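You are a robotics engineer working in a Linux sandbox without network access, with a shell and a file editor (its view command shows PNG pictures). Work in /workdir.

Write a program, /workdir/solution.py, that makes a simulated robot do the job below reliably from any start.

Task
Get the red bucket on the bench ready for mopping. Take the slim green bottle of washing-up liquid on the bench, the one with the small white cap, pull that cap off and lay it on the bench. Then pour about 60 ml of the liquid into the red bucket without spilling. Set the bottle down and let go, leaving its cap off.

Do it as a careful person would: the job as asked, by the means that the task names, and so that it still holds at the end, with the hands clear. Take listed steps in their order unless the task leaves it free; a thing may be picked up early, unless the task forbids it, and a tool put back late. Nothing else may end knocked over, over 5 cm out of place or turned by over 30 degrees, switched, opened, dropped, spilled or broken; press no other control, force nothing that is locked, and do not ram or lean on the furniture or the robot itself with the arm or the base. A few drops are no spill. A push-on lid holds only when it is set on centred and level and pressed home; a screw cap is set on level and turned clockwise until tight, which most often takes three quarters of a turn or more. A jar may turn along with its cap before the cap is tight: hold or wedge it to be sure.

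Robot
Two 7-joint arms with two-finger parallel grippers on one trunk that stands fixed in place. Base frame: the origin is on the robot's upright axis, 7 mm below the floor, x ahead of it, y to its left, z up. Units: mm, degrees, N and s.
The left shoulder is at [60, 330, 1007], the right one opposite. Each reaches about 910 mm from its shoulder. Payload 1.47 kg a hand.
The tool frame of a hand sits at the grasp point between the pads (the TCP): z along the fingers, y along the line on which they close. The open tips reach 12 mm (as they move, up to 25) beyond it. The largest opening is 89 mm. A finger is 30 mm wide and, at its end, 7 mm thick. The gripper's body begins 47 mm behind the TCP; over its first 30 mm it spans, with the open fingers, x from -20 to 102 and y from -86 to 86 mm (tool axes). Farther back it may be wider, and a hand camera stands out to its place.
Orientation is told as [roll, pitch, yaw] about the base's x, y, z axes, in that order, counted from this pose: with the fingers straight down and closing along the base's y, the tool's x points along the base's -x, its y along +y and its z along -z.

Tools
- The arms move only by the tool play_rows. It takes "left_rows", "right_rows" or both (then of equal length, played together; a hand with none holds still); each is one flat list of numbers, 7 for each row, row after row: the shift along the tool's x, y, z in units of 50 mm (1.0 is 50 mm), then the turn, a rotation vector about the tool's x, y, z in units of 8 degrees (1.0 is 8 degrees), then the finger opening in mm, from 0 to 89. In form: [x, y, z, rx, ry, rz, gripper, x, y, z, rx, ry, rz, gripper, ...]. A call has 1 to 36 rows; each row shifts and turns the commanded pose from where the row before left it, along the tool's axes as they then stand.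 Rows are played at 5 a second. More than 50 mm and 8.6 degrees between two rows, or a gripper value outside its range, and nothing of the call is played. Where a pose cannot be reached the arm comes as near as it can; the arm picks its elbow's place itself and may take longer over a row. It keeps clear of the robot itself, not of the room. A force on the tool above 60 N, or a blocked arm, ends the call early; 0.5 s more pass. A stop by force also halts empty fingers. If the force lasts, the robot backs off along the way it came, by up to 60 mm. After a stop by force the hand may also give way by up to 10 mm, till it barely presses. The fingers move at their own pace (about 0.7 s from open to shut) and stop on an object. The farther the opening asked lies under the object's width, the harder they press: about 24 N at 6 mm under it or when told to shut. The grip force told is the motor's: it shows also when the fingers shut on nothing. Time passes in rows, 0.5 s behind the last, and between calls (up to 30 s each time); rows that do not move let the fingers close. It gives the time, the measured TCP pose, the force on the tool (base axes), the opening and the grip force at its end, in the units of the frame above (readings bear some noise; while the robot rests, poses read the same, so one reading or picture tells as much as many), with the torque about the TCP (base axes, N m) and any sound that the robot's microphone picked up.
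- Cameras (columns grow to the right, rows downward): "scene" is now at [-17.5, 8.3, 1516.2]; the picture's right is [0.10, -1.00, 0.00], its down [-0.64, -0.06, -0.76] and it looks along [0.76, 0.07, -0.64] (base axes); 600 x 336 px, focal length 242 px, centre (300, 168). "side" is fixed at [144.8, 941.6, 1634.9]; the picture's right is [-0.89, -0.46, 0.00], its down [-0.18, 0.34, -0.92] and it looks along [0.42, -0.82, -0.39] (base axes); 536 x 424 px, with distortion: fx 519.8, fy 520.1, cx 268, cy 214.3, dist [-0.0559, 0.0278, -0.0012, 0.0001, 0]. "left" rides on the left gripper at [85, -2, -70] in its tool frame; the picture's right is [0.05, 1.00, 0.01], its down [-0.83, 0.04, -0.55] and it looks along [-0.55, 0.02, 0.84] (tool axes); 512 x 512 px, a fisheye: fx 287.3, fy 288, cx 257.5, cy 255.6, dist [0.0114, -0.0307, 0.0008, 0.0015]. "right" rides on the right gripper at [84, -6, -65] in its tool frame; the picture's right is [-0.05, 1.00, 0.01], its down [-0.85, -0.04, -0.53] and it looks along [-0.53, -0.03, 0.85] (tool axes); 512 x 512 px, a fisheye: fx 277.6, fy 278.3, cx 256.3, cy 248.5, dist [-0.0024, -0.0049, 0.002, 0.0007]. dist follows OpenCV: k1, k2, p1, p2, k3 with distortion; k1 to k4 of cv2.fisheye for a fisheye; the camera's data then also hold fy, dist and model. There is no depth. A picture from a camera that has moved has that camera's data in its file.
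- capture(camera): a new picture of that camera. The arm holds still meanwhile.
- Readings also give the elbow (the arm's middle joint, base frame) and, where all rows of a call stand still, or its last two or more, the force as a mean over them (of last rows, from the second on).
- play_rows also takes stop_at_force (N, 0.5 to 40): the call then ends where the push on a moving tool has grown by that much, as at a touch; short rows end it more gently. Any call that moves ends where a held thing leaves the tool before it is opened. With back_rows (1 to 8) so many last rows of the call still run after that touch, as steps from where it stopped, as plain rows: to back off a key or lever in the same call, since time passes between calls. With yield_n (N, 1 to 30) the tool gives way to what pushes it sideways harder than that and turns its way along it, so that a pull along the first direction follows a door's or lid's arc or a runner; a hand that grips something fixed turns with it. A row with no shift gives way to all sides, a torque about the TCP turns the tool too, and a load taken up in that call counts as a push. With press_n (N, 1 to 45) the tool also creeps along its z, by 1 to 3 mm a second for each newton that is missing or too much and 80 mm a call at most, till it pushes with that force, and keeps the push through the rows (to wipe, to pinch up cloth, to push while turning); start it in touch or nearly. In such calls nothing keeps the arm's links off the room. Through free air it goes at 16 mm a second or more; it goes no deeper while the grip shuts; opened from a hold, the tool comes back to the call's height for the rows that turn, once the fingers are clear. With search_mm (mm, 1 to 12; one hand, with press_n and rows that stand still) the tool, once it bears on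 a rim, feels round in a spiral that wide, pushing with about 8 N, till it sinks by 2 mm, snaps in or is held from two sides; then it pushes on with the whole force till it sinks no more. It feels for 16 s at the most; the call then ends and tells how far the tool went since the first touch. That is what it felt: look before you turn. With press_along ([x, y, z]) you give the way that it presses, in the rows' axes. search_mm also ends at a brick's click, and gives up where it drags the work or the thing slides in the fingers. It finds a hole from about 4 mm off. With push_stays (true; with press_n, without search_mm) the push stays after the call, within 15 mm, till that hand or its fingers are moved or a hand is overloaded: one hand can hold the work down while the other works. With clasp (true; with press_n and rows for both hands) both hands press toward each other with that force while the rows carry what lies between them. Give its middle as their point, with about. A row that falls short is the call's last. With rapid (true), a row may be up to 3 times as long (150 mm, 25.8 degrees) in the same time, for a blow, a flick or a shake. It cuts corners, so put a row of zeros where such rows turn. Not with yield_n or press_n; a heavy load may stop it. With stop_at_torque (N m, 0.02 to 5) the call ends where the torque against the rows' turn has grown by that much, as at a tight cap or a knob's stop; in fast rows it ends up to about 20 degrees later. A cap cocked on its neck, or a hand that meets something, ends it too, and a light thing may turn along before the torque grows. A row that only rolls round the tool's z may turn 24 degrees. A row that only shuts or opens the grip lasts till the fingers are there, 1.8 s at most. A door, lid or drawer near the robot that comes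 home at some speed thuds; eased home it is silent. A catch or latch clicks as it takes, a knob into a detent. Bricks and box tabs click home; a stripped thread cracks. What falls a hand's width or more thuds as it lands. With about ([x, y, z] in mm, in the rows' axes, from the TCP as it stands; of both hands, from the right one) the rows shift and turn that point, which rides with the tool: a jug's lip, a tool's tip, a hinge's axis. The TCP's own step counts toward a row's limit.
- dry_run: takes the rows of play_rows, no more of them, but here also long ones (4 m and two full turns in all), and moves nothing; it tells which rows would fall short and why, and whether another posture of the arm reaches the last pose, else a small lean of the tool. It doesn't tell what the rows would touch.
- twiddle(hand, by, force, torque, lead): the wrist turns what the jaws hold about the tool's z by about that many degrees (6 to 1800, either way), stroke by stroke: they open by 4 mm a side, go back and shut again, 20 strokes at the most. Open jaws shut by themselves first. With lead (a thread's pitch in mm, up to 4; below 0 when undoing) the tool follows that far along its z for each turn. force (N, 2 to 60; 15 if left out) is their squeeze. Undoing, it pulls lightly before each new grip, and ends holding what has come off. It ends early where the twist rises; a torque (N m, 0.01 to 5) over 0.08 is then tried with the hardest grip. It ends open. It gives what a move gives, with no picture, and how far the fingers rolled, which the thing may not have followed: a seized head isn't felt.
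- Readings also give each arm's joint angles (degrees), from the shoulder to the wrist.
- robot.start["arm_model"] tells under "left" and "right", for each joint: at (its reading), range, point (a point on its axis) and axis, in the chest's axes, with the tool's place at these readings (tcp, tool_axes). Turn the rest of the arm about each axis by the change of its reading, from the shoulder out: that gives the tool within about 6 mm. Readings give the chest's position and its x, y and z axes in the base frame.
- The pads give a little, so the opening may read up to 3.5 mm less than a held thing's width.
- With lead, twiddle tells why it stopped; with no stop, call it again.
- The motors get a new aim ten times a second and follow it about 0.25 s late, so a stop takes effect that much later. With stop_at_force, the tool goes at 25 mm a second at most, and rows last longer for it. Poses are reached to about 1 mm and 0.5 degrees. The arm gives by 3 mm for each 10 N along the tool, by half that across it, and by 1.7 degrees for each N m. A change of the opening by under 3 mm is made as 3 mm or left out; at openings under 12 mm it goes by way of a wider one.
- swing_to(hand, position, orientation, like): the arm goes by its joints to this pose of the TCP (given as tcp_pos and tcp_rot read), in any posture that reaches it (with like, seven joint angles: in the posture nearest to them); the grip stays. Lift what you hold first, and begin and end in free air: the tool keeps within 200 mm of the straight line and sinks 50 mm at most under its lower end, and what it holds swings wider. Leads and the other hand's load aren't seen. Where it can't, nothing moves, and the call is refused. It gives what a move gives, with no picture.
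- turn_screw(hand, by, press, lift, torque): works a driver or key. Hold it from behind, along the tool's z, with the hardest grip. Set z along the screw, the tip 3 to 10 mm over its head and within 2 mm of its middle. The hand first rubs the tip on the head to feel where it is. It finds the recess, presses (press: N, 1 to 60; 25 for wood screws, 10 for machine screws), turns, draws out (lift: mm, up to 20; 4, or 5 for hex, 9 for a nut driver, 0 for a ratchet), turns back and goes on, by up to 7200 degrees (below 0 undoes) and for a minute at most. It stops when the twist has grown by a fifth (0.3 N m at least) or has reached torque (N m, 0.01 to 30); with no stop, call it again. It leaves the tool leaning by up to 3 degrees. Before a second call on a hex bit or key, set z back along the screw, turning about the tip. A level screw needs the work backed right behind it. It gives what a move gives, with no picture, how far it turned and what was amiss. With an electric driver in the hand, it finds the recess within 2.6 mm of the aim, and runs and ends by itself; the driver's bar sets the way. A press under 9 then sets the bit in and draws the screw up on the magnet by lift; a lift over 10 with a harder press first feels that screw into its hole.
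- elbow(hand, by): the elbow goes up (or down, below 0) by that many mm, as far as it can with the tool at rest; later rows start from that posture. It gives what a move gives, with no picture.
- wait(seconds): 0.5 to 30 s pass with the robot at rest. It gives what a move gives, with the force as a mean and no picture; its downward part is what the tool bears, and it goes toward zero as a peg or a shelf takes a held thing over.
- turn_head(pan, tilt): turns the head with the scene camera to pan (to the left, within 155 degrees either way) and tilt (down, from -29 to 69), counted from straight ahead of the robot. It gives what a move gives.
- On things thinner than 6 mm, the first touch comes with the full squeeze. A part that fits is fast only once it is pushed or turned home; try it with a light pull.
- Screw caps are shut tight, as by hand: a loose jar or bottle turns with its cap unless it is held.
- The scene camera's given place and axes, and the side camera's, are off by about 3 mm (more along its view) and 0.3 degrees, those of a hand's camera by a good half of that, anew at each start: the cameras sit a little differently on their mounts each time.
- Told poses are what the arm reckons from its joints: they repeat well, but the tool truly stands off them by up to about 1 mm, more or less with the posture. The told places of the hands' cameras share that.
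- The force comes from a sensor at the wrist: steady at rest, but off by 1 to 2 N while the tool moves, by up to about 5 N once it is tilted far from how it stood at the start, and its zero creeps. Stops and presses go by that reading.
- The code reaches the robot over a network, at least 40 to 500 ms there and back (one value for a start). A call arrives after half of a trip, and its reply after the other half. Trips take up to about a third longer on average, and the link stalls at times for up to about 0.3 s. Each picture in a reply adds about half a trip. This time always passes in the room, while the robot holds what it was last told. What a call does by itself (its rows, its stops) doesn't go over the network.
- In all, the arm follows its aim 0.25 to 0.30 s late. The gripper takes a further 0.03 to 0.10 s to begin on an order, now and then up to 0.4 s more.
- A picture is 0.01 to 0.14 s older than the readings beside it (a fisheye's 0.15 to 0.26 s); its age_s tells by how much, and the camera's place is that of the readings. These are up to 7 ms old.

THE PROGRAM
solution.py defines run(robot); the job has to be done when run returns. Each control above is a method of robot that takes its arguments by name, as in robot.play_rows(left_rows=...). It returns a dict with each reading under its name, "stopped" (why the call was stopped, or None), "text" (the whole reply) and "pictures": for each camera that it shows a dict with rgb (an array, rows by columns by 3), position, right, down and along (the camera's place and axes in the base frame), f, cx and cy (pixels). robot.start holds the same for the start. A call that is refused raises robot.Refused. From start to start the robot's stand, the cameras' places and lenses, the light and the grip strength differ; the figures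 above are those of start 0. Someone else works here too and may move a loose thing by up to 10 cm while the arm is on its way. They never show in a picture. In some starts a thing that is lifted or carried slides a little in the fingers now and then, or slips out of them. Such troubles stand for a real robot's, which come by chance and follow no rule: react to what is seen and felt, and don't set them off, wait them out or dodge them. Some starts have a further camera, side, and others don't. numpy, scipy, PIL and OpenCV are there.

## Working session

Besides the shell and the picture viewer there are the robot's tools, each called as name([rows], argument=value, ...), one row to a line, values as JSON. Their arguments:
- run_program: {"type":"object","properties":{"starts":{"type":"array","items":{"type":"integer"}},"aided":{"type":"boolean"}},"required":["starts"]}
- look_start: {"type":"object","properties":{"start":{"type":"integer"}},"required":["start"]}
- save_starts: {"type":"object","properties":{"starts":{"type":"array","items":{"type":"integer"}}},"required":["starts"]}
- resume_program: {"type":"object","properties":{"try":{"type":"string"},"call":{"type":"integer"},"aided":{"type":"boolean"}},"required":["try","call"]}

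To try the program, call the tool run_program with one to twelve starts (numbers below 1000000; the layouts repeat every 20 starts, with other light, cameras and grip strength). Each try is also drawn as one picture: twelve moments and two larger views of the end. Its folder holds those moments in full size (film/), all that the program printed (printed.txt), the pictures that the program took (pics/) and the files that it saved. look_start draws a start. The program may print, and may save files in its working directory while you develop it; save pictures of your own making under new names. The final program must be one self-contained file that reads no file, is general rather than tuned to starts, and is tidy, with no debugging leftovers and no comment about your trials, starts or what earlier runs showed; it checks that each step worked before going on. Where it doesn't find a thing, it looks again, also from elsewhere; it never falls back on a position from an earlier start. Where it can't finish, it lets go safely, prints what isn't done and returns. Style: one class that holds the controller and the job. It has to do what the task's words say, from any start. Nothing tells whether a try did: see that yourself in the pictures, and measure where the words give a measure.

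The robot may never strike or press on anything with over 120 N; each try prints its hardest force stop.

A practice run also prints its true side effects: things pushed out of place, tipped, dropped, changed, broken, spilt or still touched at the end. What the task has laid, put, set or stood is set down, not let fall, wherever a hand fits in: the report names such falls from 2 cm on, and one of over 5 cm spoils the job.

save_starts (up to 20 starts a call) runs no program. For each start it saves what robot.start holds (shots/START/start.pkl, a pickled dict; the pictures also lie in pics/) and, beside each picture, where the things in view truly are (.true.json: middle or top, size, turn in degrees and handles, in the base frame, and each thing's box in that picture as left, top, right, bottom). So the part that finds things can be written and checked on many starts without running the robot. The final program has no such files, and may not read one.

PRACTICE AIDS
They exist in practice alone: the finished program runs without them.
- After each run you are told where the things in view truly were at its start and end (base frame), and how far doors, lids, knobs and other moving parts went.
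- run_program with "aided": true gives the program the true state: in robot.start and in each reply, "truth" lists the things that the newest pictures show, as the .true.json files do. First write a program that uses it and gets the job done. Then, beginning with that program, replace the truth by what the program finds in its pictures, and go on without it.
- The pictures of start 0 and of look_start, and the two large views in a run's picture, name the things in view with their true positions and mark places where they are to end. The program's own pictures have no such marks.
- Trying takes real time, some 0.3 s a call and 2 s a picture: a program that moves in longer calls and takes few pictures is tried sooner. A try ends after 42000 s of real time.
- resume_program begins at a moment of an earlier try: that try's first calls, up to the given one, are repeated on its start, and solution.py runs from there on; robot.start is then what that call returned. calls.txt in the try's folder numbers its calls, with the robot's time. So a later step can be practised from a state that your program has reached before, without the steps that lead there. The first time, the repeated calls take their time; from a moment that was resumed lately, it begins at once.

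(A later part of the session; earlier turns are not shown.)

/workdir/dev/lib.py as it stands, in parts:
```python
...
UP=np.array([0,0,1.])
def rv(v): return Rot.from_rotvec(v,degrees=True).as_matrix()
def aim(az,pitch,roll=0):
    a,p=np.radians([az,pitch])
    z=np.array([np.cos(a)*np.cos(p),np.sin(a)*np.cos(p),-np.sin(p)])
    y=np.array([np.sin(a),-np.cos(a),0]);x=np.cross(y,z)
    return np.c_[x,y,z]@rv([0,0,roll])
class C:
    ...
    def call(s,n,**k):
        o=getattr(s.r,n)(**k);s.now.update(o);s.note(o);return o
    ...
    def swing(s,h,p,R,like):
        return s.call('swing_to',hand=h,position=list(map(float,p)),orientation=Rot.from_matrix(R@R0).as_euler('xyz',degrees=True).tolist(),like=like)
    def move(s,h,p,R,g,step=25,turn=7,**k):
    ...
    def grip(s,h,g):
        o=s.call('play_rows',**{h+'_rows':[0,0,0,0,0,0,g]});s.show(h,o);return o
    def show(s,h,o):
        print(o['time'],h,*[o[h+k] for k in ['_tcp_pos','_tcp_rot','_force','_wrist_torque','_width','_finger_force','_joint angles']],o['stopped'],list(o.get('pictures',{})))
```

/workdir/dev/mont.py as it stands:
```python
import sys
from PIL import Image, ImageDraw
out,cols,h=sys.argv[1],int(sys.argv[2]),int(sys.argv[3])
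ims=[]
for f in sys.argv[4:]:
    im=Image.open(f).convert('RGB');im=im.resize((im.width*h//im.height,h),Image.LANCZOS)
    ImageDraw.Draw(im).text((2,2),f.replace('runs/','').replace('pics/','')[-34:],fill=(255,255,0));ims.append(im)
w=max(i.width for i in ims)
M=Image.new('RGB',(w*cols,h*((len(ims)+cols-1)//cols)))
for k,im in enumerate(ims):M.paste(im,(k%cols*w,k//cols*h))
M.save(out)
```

View /workdir/pics/z.png

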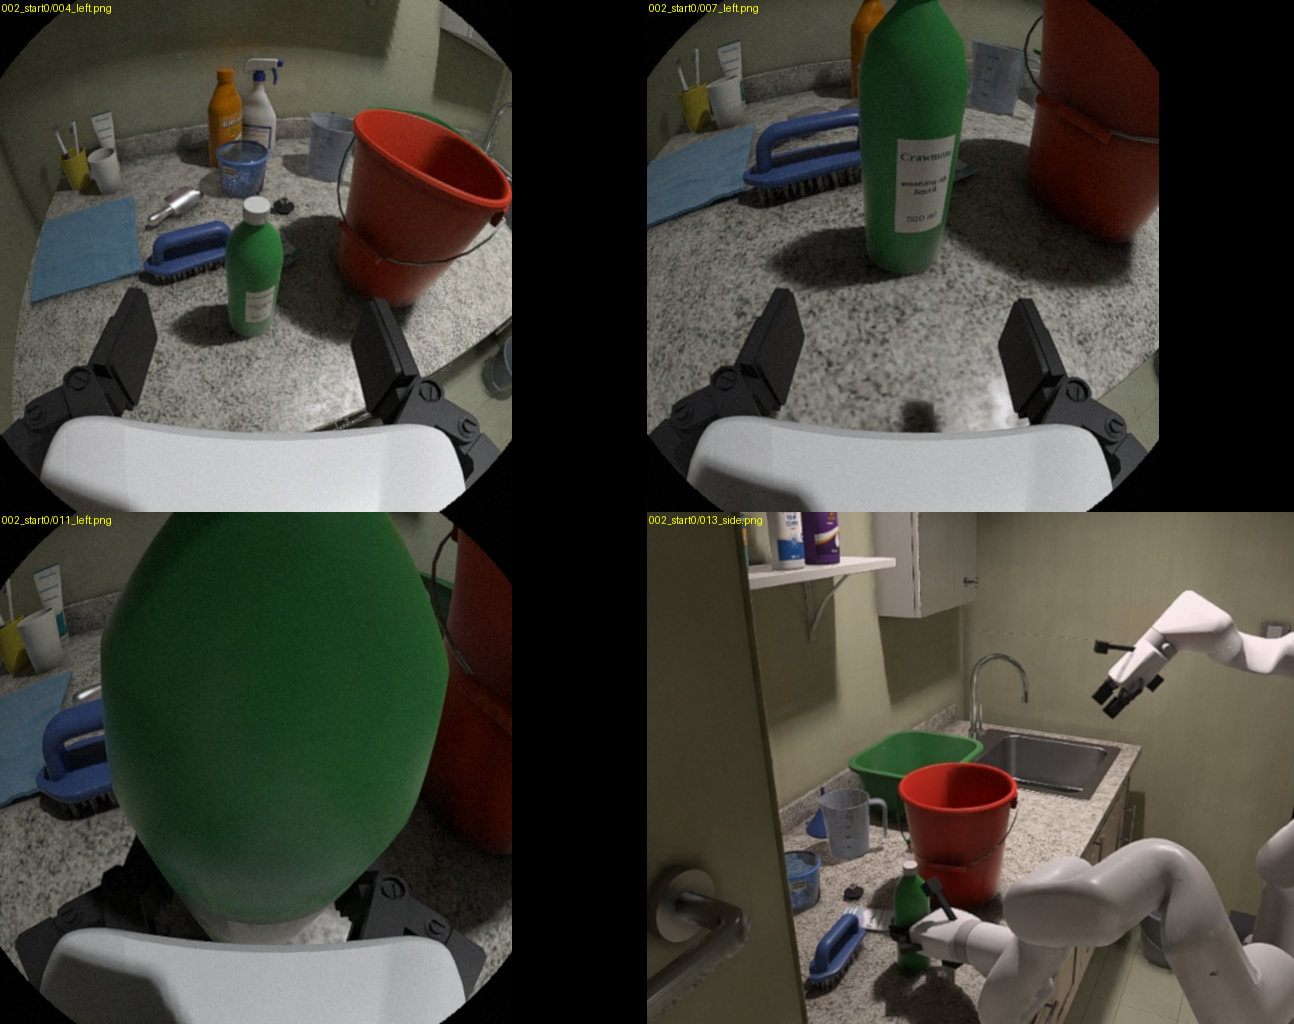

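```bash
cd /workdir; cat dev/lib.py - > solution.py <<'EOF'
def hd(a): return np.array([np.cos(np.radians(a)),np.sin(np.radians(a)),0])
def run(robot):
    c=C(robot)
    b=c.truth['washing-up liquid'];z0=b['foot_top_z'][0];B=np.array([*b['centre'][:2],z0])
    K=np.array([*c.truth['bucket']['centre'][:2],z0])
    def w(t,tag=''):
        o=c.call('wait',seconds=t);print('W',tag,o['time'],o['left_mean force'],o['left_wrist_torque'],o['right_mean force'],o['right_wrist_torque'],[l for l in o['text'].split('\n') if 'sound' in l or 'heard' in l])
    o=c.swing('right',[480,-200,1200],aim(35,30),[30,0,0,60,0,50,0])
    R=aim(-20,15);G=B+85*UP;h=hd(-20)
    o=c.swing('left',G-170*h+200*UP,R,[15,-20,0,140,0,-50,0]);c.show('left',o)
    o=c.move('left',G-100*h,R,89)
    w(3,'empty')
    c.move('left',G,R,89,step=12)
    c.grip('left',58)
    c.move('left',G+15*UP,R,58,step=8)
    w(3,'full')
    W=np.array([600,B[1]-30,z0])
    c.move('left',W+100*UP,R,58,step=15)
    c.move('left',W+80*UP,R,58,step=3,stop_at_force=3)
    c.call('capture',camera='right');print(c.truth)
    Rr=aim(38,65);T=W+(202+29)*UP-6*hd(38)
    c.move('right',T+60*UP-40*hd(38),Rr,55)
    c.call('capture',camera='right')
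    c.move('right',T+30*UP,Rr,55)
    c.move('right',T,Rr,55,step=5,stop_at_force=6)
    c.call('capture',camera='right')
    c.grip('right',18)
    c.call('capture',camera='right');c.call('capture',camera='side')
    for i in range(12):
        o=c.call('play_rows',right_rows=[*(Rr.T@UP*3/50),0,0,0,18]);c.show('right',o);print('   ',o['left_tcp_pos'],o['left_force'],[l for l in o['text'].split('\n') if 'sound' in l or 'heard' in l])
    c.move('right',T+80*UP,Rr,18)
    c.call('capture',camera='right');c.call('capture',camera='side')
    P=np.array([580,K[1]-230,z0+29]);Rp=aim(0,65)
    c.move('right',np.array([500,-150,T[2]+100]),aim(20,65),18)
    c.move('right',np.array([P[0]-30,P[1],T[2]+80]),Rp,18)
    c.move('right',P+20*UP,Rp,18)
    c.move('right',P-10*UP,Rp,18,step=2,stop_at_force=4)
    c.call('capture',camera='right')
    c.grip('right',50)
    c.move('right',P+100*UP,Rp,50)
    c.call('capture',camera='right');print(c.truth.get('washing-up liquid cap'))
    c.move('right',P+350*UP,Rp,89)
    c.move('right',K+360*UP-190*hd(40),aim(40,15),89)
    c.call('capture',camera='right')
    c.move('left',W+100*UP,R,58,step=8)
    w(3,'open')
    side=hd(-110)
    def at(t):
        Q=rv(h*t);mouth=K-30*side+UP*(260+np.interp(t,[0,45,70,90],[240,200,130,100]))
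        return mouth-Q@UP*131,Q@R
    c.move('left',W+370*UP,R,58,step=20)
    c.move('left',at(30)[0],R,58,step=20)
    w(2,'0')
    for t in [10,20,30,40,50,55,60,65,70,74,78,80,82,84,86,88,90,92,94,96]:
        c.move('left',*at(t),58,step=8,turn=2)
        for i in range(3):w(1,t)
        if t>=78 and t%4==2:c.call('capture',camera='right')
    c.call('capture',camera='side');c.call('capture',camera='scene');c.call('capture',camera='left');print(c.truth)
    for t in [80,70,60,30]:
        c.move('left',*at(t),58,step=15,turn=4);w(3,t)
    c.call('capture',camera='right')
    c.move('left',at(30)[0],R,58,turn=4);w(3,0)
    c.move('left',B+370*UP,R,58,step=20)
    c.move('left',G+15*UP,R,58,step=20);w(3,'end')
    c.move('left',G-5*UP,R,58,step=3,stop_at_force=4)
    c.grip('left',89)
    c.move('left',G-130*h,R,89);w(3,'empty')
EOF
```

```text
(no output)
```

run_program(starts=[0], aided=true)

```text
start 0: the program ran to its end; ended at 262 s after 156 calls; force stops 0; side effects: none; picture: runs/003_start0/film.png
truly, at the start (base frame, mm): washing-up liquid middle [688.0, 131.0, 935.0], turned 5.0 degrees; bucket middle [734.0, -136.0, 957.0], turned 16.0 degrees
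truly, at the end (base frame, mm): washing-up liquid middle [689.0, 131.0, 935.0], turned 5.0 degrees; bucket middle [734.0, -136.0, 957.0], turned 16.0 degrees; scrubbing brush middle [812.0, 209.0, 869.0], turned 98.0 degrees; red bucket bail middle [707.0, -39.0, 970.0], turned to -0.0 degrees (shut 0.0, open 264.0); open washing powder sachet middle [839.0, 65.0, 834.0]; washing-up liquid cap middle [588.0, -365.0, 835.0], turned -32.0 degrees; rubber basin plug middle [928.0, 4.0, 842.0], turned 3.0 degrees; powder scoop middle [969.0, 228.0, 843.0], turned 128.0 degrees; wooden spoon middle [806.0, -345.0, 835.0], turned 83.0 degrees; top bench drawer middle [762.0, -151.0, 713.0], slid to 0.0 (shut 0.0, open 475.0); cleaning cloth middle [912.0, 433.0, 830.0], its own corners [[811.0, 299.0, 836.0], [1047.0, 330.0, 830.0], [1015.0, 567.0, 830.0], [778.0, 536.0, 830.0]], 100% lying open
truly, parts that move: red bucket bail turns from 0 (shut) to 264 (open) degrees: -0 at the start, -0 to -0 on the way, -0 at the end; top bench drawer slides from 0 (shut) to 475 (open) mm: 0 at the start, 0 to 0 on the way, 0 at the end; second bench drawer slides from 0 (shut) to 475 (open) mm: 0 at the start, 0 to 0 on the way, 0 at the end; supply cupboard door turns from 0 (shut) to 108 (open) degrees: 0 at the start, 0 to 0 on the way, 0 at the end; spray bottle trigger turns from 0 (shut) to 20 (open) degrees: -0 at the start, -0 to -0 on the way, -0 at the end
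 [[1197.0, -46.0, 1047.0]], 'moves': 'turns', 'axis': [0.89, -0.45, 0.0], 'pivot': [1202.0, -36.0, 1075.0], 'now': -0.0, 'shut_open': [0.0, 20.0]}}
216.8 left [788.9, 13.1, 1178.7] [-87.3, 9.7, 85.5] [-0.1, 0.3, -2.0] [-0.09, 0.08, 0.03] 64.0 22.3 [68.7, 54.2, -70.6, 84.7, 4.0, -14.2, -34.1] None []
W 80 220.5 [-0.21, 0.24, -1.94] [-0.09, 0.08, 0.04] [-0.23, 0.19, 0.58] [-0.05, 0.09, -0.05] []
221.8 left [785.7, 7.9, 1172.3] [-84.7, 19.5, 86.1] [-0.1, 0.4, -2.2] [-0.11, 0.03, 0.01] 64.0 23.4 [68.4, 51.6, -66.8, 85.0, 6.7, -12.7, -30.4] None []
W 70 225.5 [0.01, 0.38, -2.2] [-0.11, 0.04, 0.0] [-0.22, 0.2, 0.58] [-0.05, 0.11, -0.01] []
226.8 left [782.7, -1.3, 1180.2] [-81.6, 29.0, 87.1] [-0.1, 0.3, -2.1] [-0.11, 0.07, 0.02] 64.0 23.0 [67.3, 47.8, -62.2, 83.6, 8.5, -9.9, -27.5] None []
W 60 230.5 [-0.14, 0.44, -2.11] [-0.12, 0.06, -0.02] [-0.23, 0.19, 0.66] [-0.06, 0.12, -0.05] []
232.8 left [766.7, -45.9, 1186.8] [-65.5, 56.5, 98.5] [-0.1, 0.6, -2.1] [-0.1, 0.05, -0.03] 64.0 23.0 [66.0, 43.1, -53.0, 78.6, 18.5, -1.9, -15.3] None []
W 30 236.4 [0.02, 0.54, -2.23] [-0.12, 0.04, -0.01] [-0.2, 0.23, 0.65] [-0.06, 0.1, -0.04] []
239.0 left [766.4, -46.3, 1187.3] [1.0, 75.1, 161.0] [0.0, 0.4, -2.1] [-0.11, 0.05, -0.01] 64.0 23.1 [54.5, 35.9, -32.6, 78.3, 28.6, -3.8, -8.7] None []
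W 0 242.6 [-0.01, 0.42, -2.11] [-0.09, 0.05, 0.0] [-0.21, 0.31, 0.66] [-0.07, 0.13, -0.04] []
245.5 left [689.3, 131.4, 1196.7] [0.3, 75.1, 160.0] [0.0, 0.1, -2.3] [-0.07, 0.04, 0.03] 64.0 22.8 [-17.8, 4.2, 31.4, 116.8, -21.6, -16.2, 17.0] None []
249.0 left [688.3, 131.4, 927.6] [-1.3, 75.0, 158.9] [0.1, 0.2, -2.0] [-0.07, 0.07, 0.0] 64.0 22.9 [-2.4, 37.7, 22.5, 125.0, -0.3, -54.9, -14.3] None []
W end 252.7 [0.12, 0.24, -2.11] [-0.08, 0.06, 0.0] [-0.34, 0.48, 0.46] [-0.04, 0.06, -0.1] []
254.9 left [688.5, 131.4, 912.3] [0.1, 75.1, 160.3] [0.5, 0.4, -0.9] [-0.03, 0.05, -0.01] 64.0 23.1 [-2.1, 40.4, 22.1, 124.1, -1.1, -56.7, -14.2] stopped in row 7 (left hand): the force on the tool changed by as much as was asked; the commanded pose now lies on the row's line, as far along as the tool got []
256.0 left [688.5, 131.5, 912.4] [0.2, 75.1, 160.3] [0.1, 0.4, 0.0] [-0.07, 0.07, -0.01] 88.9 0.1 [-2.1, 40.5, 22.1, 124.1, -1.1, -56.7, -14.2] None []
257.9 left [564.5, 175.8, 912.3] [0.2, 75.1, 160.3] [0.1, 0.0, -0.1] [-0.07, 0.03, 0.03] 88.9 0.1 [-6.3, 29.5, 22.1, 150.9, -3.8, -72.6, -10.9] None []
W empty 261.7 [0.15, 0.23, -0.26] [-0.09, 0.02, 0.01] [-0.1, 0.52, 0.44] [-0.04, 0.07, -0.06] []
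```

```bash
cd /workdir/runs/003_start0; grep -v '^{' printed.txt | sed -n 1,55p | cut -c1-150; grep '^W' printed.txt | cut -d']' -f1,2 | sed -n 4,70p; grep -o "'washing-up liquid cap': {[^}]*}" printed.txt; grep -o "'washing-up liquid': {[^}]*}" printed.txt;  ls pics/*png | xargs -n1 basename | tr '\n' ' '
```

```text
6.4 left [527.7, 190.0, 1111.8] [1.0, 74.9, 160.9] [0.3, 0.2, -0.1] [-0.08, 0.05, 0.0] 88.9 0.0 [17.3, -21.7, -6.7, 158.1, -15.4, -31.8, 8.7] None []
8.9 left [596.0, 164.5, 911.8] [0.0, 75.2, 159.8] [0.2, 0.1, -0.1] [-0.08, 0.04, 0.01] 88.9 0.0 [16.7, 30.0, -2.5, 144.2, -6.3, -69.6, 2.0] None []
W empty 12.6 [0.29, 0.06, -0.02] [-0.08, 0.05, 0.02] [-0.28, 0.19, 0.29] [-0.04, 0.07, -0.04] []
15.1 left [688.2, 131.3, 912.0] [-1.7, 75.0, 158.6] [0.2, -0.1, -0.2] [-0.06, 0.02, 0.04] 88.9 0.1 [17.3, 38.2, -1.6, 123.9, -4.4, -57.2, 1.9] None []
17.1 left [688.0, 131.3, 912.2] [-1.8, 75.0, 158.6] [0.2, -0.2, -0.2] [-0.08, 0.01, 0.05] 64.4 23.7 [17.3, 38.2, -1.6, 124.0, -4.4, -57.2, 1.9] None [
18.2 left [687.5, 131.4, 927.2] [1.0, 74.8, 160.7] [0.3, 0.0, -3.9] [-0.08, -0.01, 0.01] 64.4 23.5 [16.4, 35.4, -1.2, 124.9, -5.9, -55.3, 3.1] None []
W full 21.9 [0.28, -0.03, -3.79] [-0.06, 0.01, 0.02] [-0.19, 0.15, 0.14] [-0.03, 0.05, -0.03] []
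24.0 left [599.9, 101.0, 926.6] [0.2, 75.3, 160.0] [0.3, -0.1, -3.6] [-0.08, 0.01, 0.02] 64.4 24.2 [24.3, 29.1, 1.3, 140.0, 5.7, -64.5, -1.7] None []
26.2 left [600.5, 100.4, 912.4] [0.2, 75.1, 160.6] [0.3, -0.1, -3.2] [-0.06, 0.03, 0.02] 64.4 23.4 [24.6, 31.9, 1.4, 139.0, 6.6, -66.1, -1.8] stopped 
30.4 right [564.2, 71.6, 1118.1] [-0.1, 24.9, -142.2] [0.1, 0.2, 0.1] [-0.03, 0.05, -0.01] 55.0 0.0 [-88.4, -30.3, 107.1, 81.8, 37.0, 65.0, -19.4] Non
32.7 right [594.7, 98.0, 1088.0] [-0.1, 24.9, -142.2] [-0.2, 0.0, 0.4] [-0.01, 0.01, -0.01] 55.0 0.1 [-98.6, -37.9, 113.8, 74.0, 42.6, 65.2, -20.0] No
34.8 right [595.1, 97.5, 1058.1] [-0.1, 25.0, -141.6] [-0.1, 0.3, 0.4] [-0.06, 0.03, -0.02] 55.0 0.2 [-97.0, -38.4, 114.2, 79.0, 44.1, 60.9, -22.4] No
36.9 right [595.1, 97.4, 1057.9] [0.1, 25.4, -141.5] [-0.4, 0.4, 0.7] [-0.05, 0.02, -0.02] 26.1 23.7 [-96.4, -38.2, 113.9, 79.7, 44.1, 60.1, -22.5] No
38.4 right [595.2, 97.7, 1059.0] [0.2, 25.3, -141.5] [0.6, 0.4, -3.5] [-0.08, 0.06, 0.01] 26.1 23.5 [-96.5, -38.3, 113.9, 79.4, 44.0, 60.4, -22.4] Non
    [600.3, 101.0, 913.8] [-0.1, -0.1, 0.9] []
39.4 right [595.5, 97.7, 1060.6] [0.3, 25.2, -141.5] [-0.3, 0.3, -7.6] [-0.13, -0.02, -0.03] 26.1 23.1 [-96.7, -38.4, 113.9, 78.9, 43.9, 60.7, -22.3] 
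    [600.7, 101.5, 915.3] [0.4, 0.2, 4.7] []
40.3 right [595.8, 98.1, 1062.9] [0.3, 25.2, -141.4] [-0.5, 0.0, -11.2] [-0.13, -0.04, -0.01] 26.1 23.9 [-96.9, -38.5, 113.9, 78.4, 43.8, 61.2, -22.1]
    [601.2, 101.5, 917.5] [0.7, 0.2, 7.8] []
41.7 right [595.1, 97.8, 1070.2] [0.2, 25.4, -141.6] [-0.1, 0.1, 0.2] [-0.06, 0.02, -0.02] 26.1 23.3 [-96.9, -38.1, 113.6, 77.7, 43.6, 61.9, -21.8] No
    [599.7, 100.9, 912.1] [0.1, 0.7, -2.5] ['heard: pop']
42.7 right [595.2, 97.5, 1073.3] [0.2, 25.4, -141.6] [0.0, 0.6, 0.2] [-0.08, 0.03, -0.03] 26.1 23.7 [-97.1, -38.1, 113.5, 77.2, 43.5, 62.3, -21.7] Non
    [600.0, 100.5, 912.3] [0.1, 0.1, -3.3] []
43.6 right [595.2, 97.5, 1076.4] [0.2, 25.4, -141.6] [-0.1, 0.2, 0.4] [-0.04, 0.03, -0.03] 26.1 23.5 [-97.3, -38.0, 113.5, 76.7, 43.4, 62.8, -21.5] No
    [600.0, 100.6, 912.4] [0.0, 0.0, -3.5] []
44.5 right [595.1, 98.1, 1079.4] [0.2, 25.4, -141.5] [-0.1, 0.2, 0.7] [-0.05, 0.05, -0.02] 26.1 24.1 [-97.5, -38.0, 113.4, 76.2, 43.3, 63.3, -21.4] No
    [600.0, 100.6, 912.4] [0.2, 0.1, -3.3] []
45.4 right [595.2, 98.0, 1082.1] [0.2, 25.3, -141.5] [0.1, 0.1, -0.2] [-0.01, 0.03, -0.01] 26.1 23.7 [-97.7, -38.0, 113.4, 75.6, 43.2, 63.8, -21.2] No
    [600.0, 100.6, 912.4] [0.1, 0.1, -3.4] []
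46.4 right [595.3, 98.0, 1084.9] [0.2, 25.4, -141.5] [0.0, 0.0, 0.3] [-0.01, 0.05, -0.01] 26.1 23.5 [-97.9, -38.0, 113.3, 75.1, 43.2, 64.1, -21.1] Non
    [600.0, 100.6, 912.4] [0.1, 0.0, -3.4] []
47.3 right [595.5, 98.4, 1088.9] [0.2, 25.4, -141.5] [-0.2, 0.1, 0.1] [-0.01, 0.0, -0.01] 26.1 23.6 [-98.2, -38.0, 113.3, 74.4, 43.1, 64.7, -20.9] Non
    [599.9, 100.6, 912.4] [0.0, 0.1, -3.3] []
48.2 right [595.7, 98.2, 1090.7] [0.2, 25.3, -141.5] [0.1, -0.1, 0.1] [0.01, 0.04, 0.0] 26.1 23.1 [-98.4, -38.0, 113.3, 74.0, 43.0, 65.1, -20.8] None 
    [600.0, 100.6, 912.4] [0.1, 0.0, -3.3] []
49.1 right [595.8, 98.0, 1093.6] [0.2, 25.3, -141.5] [0.0, 0.3, 0.4] [-0.06, 0.04, -0.03] 26.1 23.6 [-98.6, -38.0, 113.3, 73.5, 43.0, 65.5, -20.6] Non
    [600.0, 100.6, 912.4] [0.1, 0.1, -3.3] []
50.2 right [595.2, 97.3, 1138.1] [-0.1, 24.9, -142.2] [0.0, -0.1, 0.7] [-0.01, 0.06, 0.0] 26.1 23.3 [-103.7, -38.5, 113.6, 63.0, 42.6, 73.9, -17.6] No
54.4 right [500.5, -149.4, 1158.0] [0.0, 25.0, -160.0] [0.0, 0.6, 0.3] [-0.08, 0.03, -0.03] 26.1 23.1 [-43.2, -33.0, 47.7, 112.0, 32.7, 68.0, -21.6] N
56.9 right [550.3, -366.5, 1139.3] [0.2, 25.1, 180.0] [-0.3, 0.5, 0.5] [-0.06, 0.0, -0.03] 26.1 23.9 [-56.8, -23.2, 41.8, 113.5, 24.1, 60.8, -21.6] No
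60.0 right [579.4, -364.8, 875.7] [-0.1, 24.8, -179.8] [-0.2, 0.2, 0.1] [-0.03, -0.01, -0.01] 26.1 23.2 [-60.2, 9.6, 54.2, 136.9, -18.1, 13.5, 8.4] No
63.2 right [580.3, -365.5, 855.7] [-0.1, 24.7, -179.8] [-0.3, 0.1, 0.8] [-0.02, 0.0, -0.01] 26.1 23.6 [-53.5, 12.7, 46.3, 136.8, -26.1, 10.9, 14.5] st
64.5 right [580.3, -365.5, 855.6] [-0.1, 24.7, -179.8] [-0.4, 0.4, 0.4] [-0.07, -0.01, -0.03] 49.9 0.2 [-53.5, 12.7, 46.2, 136.8, -26.1, 10.9, 14.5] N
66.2 right [578.7, -366.7, 955.7] [-0.2, 25.2, 179.7] [-0.5, -0.1, 0.0] [0.01, -0.04, 0.0] 49.9 0.2 [-66.6, -8.3, 61.9, 132.6, 19.7, 27.3, -18.8] None
69.4 right [579.7, -364.6, 1206.6] [0.3, 25.3, -180.0] [-0.4, 0.5, 0.5] [-0.08, 0.0, -0.04] 88.9 0.1 [-66.0, -15.2, 51.3, 95.5, 18.2, 69.6, -15.7] Non
72.2 right [588.5, -258.0, 1186.7] [-0.6, 74.9, -140.7] [-0.6, 0.2, 0.4] [-0.03, 0.07, -0.08] 88.9 0.0 [-33.5, -21.6, 23.6, 128.0, 93.5, 51.8, -100.9]
73.6 left [600.0, 101.0, 926.8] [-0.4, 74.8, 159.5] [0.4, 0.2, -3.6] [-0.08, 0.04, -0.01] 64.4 23.4 [24.3, 28.6, 1.4, 140.2, 6.0, -63.6, -2.0] None []
W open 77.2 [0.27, 0.26, -3.59] [-0.09, 0.02, -0.03] [-0.44, 0.29, 0.28] [-0.04, 0.05, -0.09] []
80.8 left [599.7, 101.7, 1195.7] [1.3, 75.1, 161.6] [0.4, 0.1, -3.6] [-0.07, 0.02, 0.01] 64.0 24.3 [17.7, -10.0, 12.2, 131.2, 30.1, -18.3, -23.9] None
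84.9 left [766.3, -46.7, 1187.7] [-1.1, 75.1, 158.8] [0.2, 0.2, -2.9] [-0.05, 0.11, 0.02] 64.0 23.6 [55.4, 36.3, -33.5, 77.8, 32.5, -3.4, -12.5] None 
W 0 87.5 [0.13, 0.17, -3.49] [-0.07, 0.04, 0.03] [-0.14, 0.37, 0.44] [-0.04, 0.07, -0.07] []
89.4 left [752.7, -86.1, 1189.5] [-33.8, 72.0, 127.3] [0.2, 0.3, -3.6] [-0.1, 0.02, -0.02] 64.0 23.6 [65.8, 43.1, -48.6, 74.4, 28.8, 1.0, -7.1] None [
W 10 91.1 [0.15, 0.29, -3.79] [-0.11, 0.0, -0.01] [-0.1, 0.36, 0.49] [-0.05, 0.08, -0.08] []
W 10 92.7 [0.16, 0.29, -3.79] [-0.1, 0.0, 0.0] [-0.08, 0.37, 0.53] [-0.05, 0.09, -0.08] []
W 10 94.4 [0.16, 0.28, -3.78] [-0.1, -0.01, -0.01] [-0.09, 0.36, 0.51] [-0.06, 0.1, -0.06] []
W 0 87.5 [0.13, 0.17, -3.49] [-0.07, 0.04, 0.03
W 10 91.1 [0.15, 0.29, -3.79] [-0.11, 0.0, -0.01
W 10 92.7 [0.16, 0.29, -3.79] [-0.1, 0.0, 0.0
W 10 94.4 [0.16, 0.28, -3.78] [-0.1, -0.01, -0.01
W 20 98.0 [-0.05, -0.02, -3.85] [-0.12, -0.01, 0.05
W 20 99.6 [-0.06, -0.02, -3.84] [-0.12, -0.01, 0.05
W 20 101.3 [-0.08, 0.0, -3.85] [-0.12, -0.02, 0.04
W 30 104.7 [0.29, -0.03, -3.63] [-0.11, 0.02, 0.03
W 30 106.3 [0.27, -0.05, -3.67] [-0.12, 0.02, 0.02
W 30 108.0 [0.26, -0.07, -3.68] [-0.1, 0.03, 0.04
W 40 111.7 [0.07, 0.26, -3.52] [-0.12, 0.04, 0.01
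W 40 113.3 [0.06, 0.27, -3.51] [-0.12, 0.03, 0.03
W 40 115.0 [0.05, 0.26, -3.52] [-0.12, 0.03, -0.01
W 50 118.3 [0.21, 0.24, -3.56] [-0.13, 0.06, 0.02
W 50 120.0 [0.21, 0.26, -3.55] [-0.13, 0.04, 0.02
W 50 121.6 [0.22, 0.25, -3.57] [-0.12, 0.07, 0.02
W 55 124.6 [0.13, 0.15, -3.35] [-0.11, 0.06, 0.03
W 55 126.3 [0.14, 0.15, -3.37] [-0.11, 0.08, 0.0
W 55 127.9 [0.14, 0.15, -3.36] [-0.11, 0.06, 0.02
W 60 131.0 [0.18, 0.35, -3.55] [-0.12, 0.04, 0.01
W 60 132.6 [0.18, 0.34, -3.54] [-0.13, 0.03, 0.0
W 60 134.3 [0.17, 0.3, -3.54] [-0.13, 0.04, 0.02
W 65 137.3 [0.08, 0.19, -3.64] [-0.12, 0.04, 0.02
W 65 138.9 [0.09, 0.2, -3.62] [-0.12, 0.03, 0.01
W 65 140.6 [0.1, 0.22, -3.62] [-0.13, 0.05, 0.01
W 70 143.6 [0.13, 0.38, -3.49] [-0.11, 0.04, 0.01
W 70 145.2 [0.14, 0.38, -3.49] [-0.11, 0.07, -0.01
W 70 146.9 [0.14, 0.39, -3.52] [-0.11, 0.05, 0.0
W 74 149.8 [-0.06, 0.18, -3.82] [-0.1, 0.0, 0.02
W 74 151.5 [-0.04, 0.2, -3.85] [-0.1, -0.02, 0.03
W 74 153.2 [-0.02, 0.19, -3.85] [-0.11, -0.02, 0.02
W 78 156.1 [0.1, 0.41, -3.84] [-0.09, 0.0, 0.01
W 78 157.8 [0.07, 0.39, -3.84] [-0.09, 0.0, 0.0
W 78 159.4 [0.06, 0.37, -3.87] [-0.09, -0.01, 0.03
W 80 162.4 [-0.04, 0.34, -3.81] [-0.08, -0.01, 0.01
W 80 164.1 [-0.06, 0.35, -3.8] [-0.09, 0.0, 0.01
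W 80 165.8 [-0.05, 0.38, -3.78] [-0.09, 0.0, 0.0
W 82 168.4 [0.09, 0.43, -3.79] [-0.08, -0.03, 0.0
W 82 170.0 [0.08, 0.4, -3.76] [-0.07, 0.01, 0.01
W 82 171.7 [0.1, 0.38, -3.75] [-0.07, -0.01, 0.01
W 84 174.5 [-0.14, 0.29, -3.64] [-0.08, 0.0, 0.02
W 84 176.1 [-0.16, 0.3, -3.66] [-0.08, 0.01, 0.01
W 84 177.8 [-0.15, 0.31, -3.63] [-0.07, 0.03, 0.03
W 86 180.3 [-0.05, 0.27, -3.42] [-0.06, 0.06, 0.02
W 86 182.0 [-0.04, 0.3, -3.42] [-0.06, 0.06, 0.01
W 86 183.7 [-0.03, 0.31, -3.39] [-0.06, 0.05, 0.01
W 88 186.7 [0.0, 0.6, -3.45] [-0.07, 0.05, -0.01
W 88 188.4 [-0.03, 0.6, -3.48] [-0.07, 0.04, -0.01
W 88 190.0 [-0.03, 0.61, -3.47] [-0.07, 0.05, -0.03
W 90 192.6 [0.1, 0.26, -3.5] [-0.07, 0.04, 0.01
W 90 194.3 [0.09, 0.24, -3.51] [-0.07, 0.04, 0.03
W 90 196.0 [0.12, 0.21, -3.53] [-0.06, 0.03, 0.03
W 92 198.9 [0.16, 0.49, -3.49] [-0.02, 0.02, 0.01
W 92 200.6 [0.16, 0.48, -3.34] [-0.03, 0.02, -0.01
W 92 202.2 [0.16, 0.48, -3.23] [-0.04, 0.0, -0.01
W 94 204.8 [0.07, 0.23, -3.18] [-0.04, -0.03, 0.03
W 94 206.5 [0.04, 0.26, -3.03] [-0.04, -0.02, 0.03
W 94 208.1 [0.03, 0.25, -2.92] [-0.04, -0.02, 0.04
W 96 211.1 [0.08, 0.33, -2.42] [-0.02, 0.04, 0.0
W 96 212.8 [0.08, 0.33, -2.28] [-0.02, 0.04, 0.01
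W 96 214.4 [0.08, 0.33, -2.18] [-0.02, 0.03, 0.01
W 80 220.5 [-0.21, 0.24, -1.94] [-0.09, 0.08, 0.04
W 70 225.5 [0.01, 0.38, -2.2] [-0.11, 0.04, 0.0
W 60 230.5 [-0.14, 0.44, -2.11] [-0.12, 0.06, -0.02
W 30 236.4 [0.02, 0.54, -2.23] [-0.12, 0.04, -0.01
W 0 242.6 [-0.01, 0.42, -2.11] [-0.09, 0.05, 0.0
W end 252.7 [0.12, 0.24, -2.11] [-0.08, 0.06, 0.0
'washing-up liquid cap': {'name': 'washing-up liquid cap', 'centre': [601.0, 102.0, 1038.0], 'size': [26.0, 26.0, 16.0], 'yaw': 5.0, 'tilt': 1, 'foot_top_z': [1030.0, 1046.0]}
'washing-up liquid cap': {'name': 'washing-up liquid cap', 'centre': [588.0, -365.0, 835.0], 'size': [26.0, 26.0, 16.0], 'yaw': -32.0, 'tilt': 0, 'foot_top_z': [827.0, 843.0]}
'washing-up liquid': {'name': 'washing-up liquid', 'centre': [601.0, 101.0, 935.0], 'size': [66.0, 66.0, 216.0], 'yaw': 5.0, 'tilt': 1, 'foot_top_z': [827.0, 1043.0]}
'washing-up liquid': {'name': 'washing-up liquid', 'centre': [781.0, -6.0, 1199.0], 'size': [66.0, 66.0, 216.0], 'yaw': -23.0, 'tilt': 96, 'foot_top_z': [1144.0, 1254.0]}
000_left.png 000_right.png 000_scene.png 000_side.png 015_right.png 018_right.png 021_right.png 024_right.png 025_side.png 041_right.png 042_side.png 049_right.png 053_right.png 057_right.png 119_right.png 129_right.png 139_right.png 149_right.png 160_right.png 165_side.png 166_scene.png 167_left.png 177_right.png 
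```

```bash
cd /workdir; python3 dev/mont.py pics/z.png 3 440 runs/003_start0/pics/{015,018,024,041,053,057,149,160,177}_right.png
```

```text
(no output)
```

View /workdir/pics/z.png

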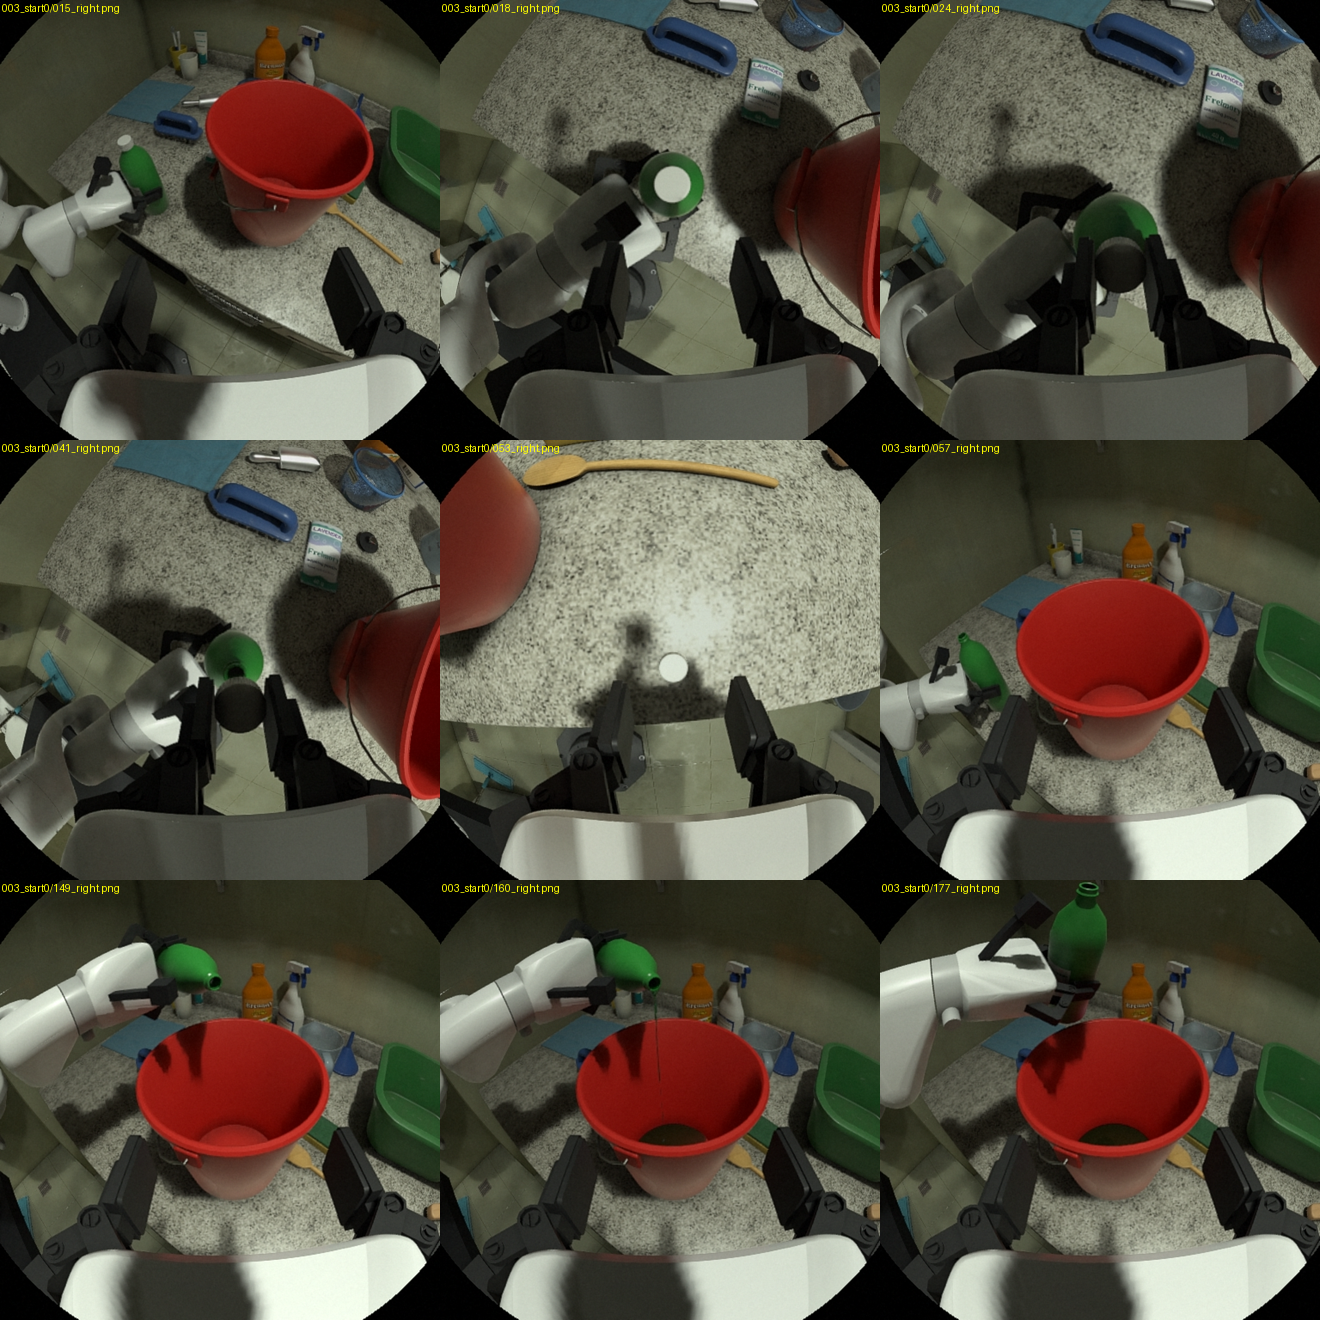

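```bash
cd /workdir; cat dev/lib.py - > solution.py <<'EOF'
def run(robot):
    c=C(robot);c.show=lambda *a:None
    D={}
    def w(t,tag):
        o=c.call('wait',seconds=t);D.setdefault(tag,[]).append([o['time'],*o['left_mean force'],*o['left_wrist_torque'],*o['right_mean force'],*o['left_tcp_rot']])
    o=c.swing('right',[480,-330,1250],aim(35,30),[30,0,0,60,0,50,0])
    R=aim(-20,0,80);p=np.array([700,100,1250.])
    o=c.swing('left',p,R,[15,10,0,110,0,-20,-80])
    for i in range(24):w(.5,'rest')
    for i in range(10):
        c.call('play_rows',left_rows=[0,0,0,0,0,.5,89]);w(.5,'B')
        c.call('play_rows',left_rows=[0,0,0,0,0,-.5,89]);w(.5,'A')
    for d in [0,.05,.15,.3,.6,1.2]:
        for i in range(12):
            c.call('play_rows',left_rows=[0,0,0,0,0,d/8,89]);w(.5,'rot%g'%d)
    for i in range(12):
        c.call('play_rows',left_rows=[0,0,0,0,0,-.1/8,89]*10);w(.5,'slow1')
    for d in [1,5,20]:
        for i in range(12):
            c.call('play_rows',left_rows=[0,0,d/50*(-1)**i,0,0,0,89]);w(.5,'shift%g'%d)
    for i in range(12):
        o=c.call('play_rows',left_rows=[0,0,0,0,0,.1*(-1)**i,89]+[0,0,0,0,0,0,89]*3)
        D.setdefault('tail',[]).append([o['time'],*o['left_mean force']]);w(.5,'aftertail')
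    for i in range(12):
        o=c.call('play_rows',left_rows=[0,0,0,0,0,0,89])
        D.setdefault('onerow',[]).append([o['time'],*o['left_mean force']])
    for i in range(20):w(5,'long')
    pickle.dump(D,open('D.pkl','wb'))
EOF
```

```text
(no output)
```

run_program(starts=[0,1,2,3], aided=true)

```text
start 0: the program ran to its end; ended at 505 s after 362 calls; force stops 0; side effects: none; picture: runs/004_start0/film.png
truly, at the start (base frame, mm): washing-up liquid middle [688.0, 131.0, 935.0], turned 5.0 degrees; bucket middle [734.0, -136.0, 957.0], turned 16.0 degrees
truly, at the end (base frame, mm): washing-up liquid middle [688.0, 131.0, 935.0], turned 5.0 degrees; bucket middle [734.0, -136.0, 957.0], turned 16.0 degrees; washing-up liquid cap middle [688.0, 131.0, 1038.0], turned 5.0 degrees; red bucket bail middle [707.0, -39.0, 970.0], turned to -0.0 degrees (shut 0.0, open 264.0); scrubbing brush middle [812.0, 209.0, 869.0], turned 98.0 degrees; open washing powder sachet middle [839.0, 65.0, 834.0]
truly, parts that move: red bucket bail turns from 0 (shut) to 264 (open) degrees: -0 at the start, -0 to -0 on the way, -0 at the end

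start 1: the program ran to its end; ended at 517 s after 362 calls; force stops 0; side effects: none; picture: runs/004_start1/film.png
truly, at the start (base frame, mm): washing-up liquid middle [680.0, 109.0, 918.0], turned 7.0 degrees; bucket middle [698.0, -188.0, 941.0], turned -2.0 degrees
truly, at the end (base frame, mm): washing-up liquid middle [680.0, 109.0, 918.0], turned 7.0 degrees; bucket middle [698.0, -188.0, 941.0], turned -2.0 degrees; washing-up liquid cap middle [680.0, 109.0, 1021.0], turned 7.0 degrees; red bucket bail middle [701.0, -87.0, 953.0], turned to -0.0 degrees (shut 0.0, open 264.0); scrubbing brush middle [825.0, 170.0, 852.0], turned 94.0 degrees
truly, parts that move: red bucket bail turns from 0 (shut) to 264 (open) degrees: -0 at the start, -0 to -0 on the way, -0 at the end

start 2: the program ran to its end; ended at 473 s after 362 calls; force stops 0; side effects: none; picture: runs/004_start2/film.png
truly, at the start (base frame, mm): washing-up liquid middle [701.0, 97.0, 921.0], turned 1.0 degrees; bucket middle [722.0, -169.0, 943.0], turned 9.0 degrees
truly, at the end (base frame, mm): washing-up liquid middle [701.0, 97.0, 921.0], turned 1.0 degrees; bucket middle [722.0, -169.0, 943.0], turned 9.0 degrees; washing-up liquid cap middle [701.0, 97.0, 1024.0], turned 1.0 degrees; red bucket bail middle [705.0, -70.0, 956.0], turned to -0.0 degrees (shut 0.0, open 264.0); scrubbing brush middle [855.0, 167.0, 855.0], turned 116.0 degrees
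truly, parts that move: red bucket bail turns from 0 (shut) to 264 (open) degrees: -0 at the start, -0 to -0 on the way, -0 at the end

start 3: the program ran to its end; ended at 474 s after 362 calls; force stops 0; side effects: none; picture: runs/004_start3/film.png
truly, at the start (base frame, mm): washing-up liquid middle [675.0, 213.0, 930.0], turned -8.0 degrees; bucket middle [754.0, -33.0, 952.0], turned 15.0 degrees
truly, at the end (base frame, mm): washing-up liquid middle [675.0, 213.0, 930.0], turned -8.0 degrees; bucket middle [754.0, -33.0, 952.0], turned 15.0 degrees; washing-up liquid cap middle [675.0, 213.0, 1033.0], turned -8.0 degrees; red bucket bail middle [727.0, 65.0, 965.0], turned to -0.0 degrees (shut 0.0, open 264.0); open washing powder sachet middle [842.0, 167.0, 830.0]
truly, parts that move: red bucket bail turns from 0 (shut) to 264 (open) degrees: -0 at the start, -0 to -0 on the way, -0 at the end
```

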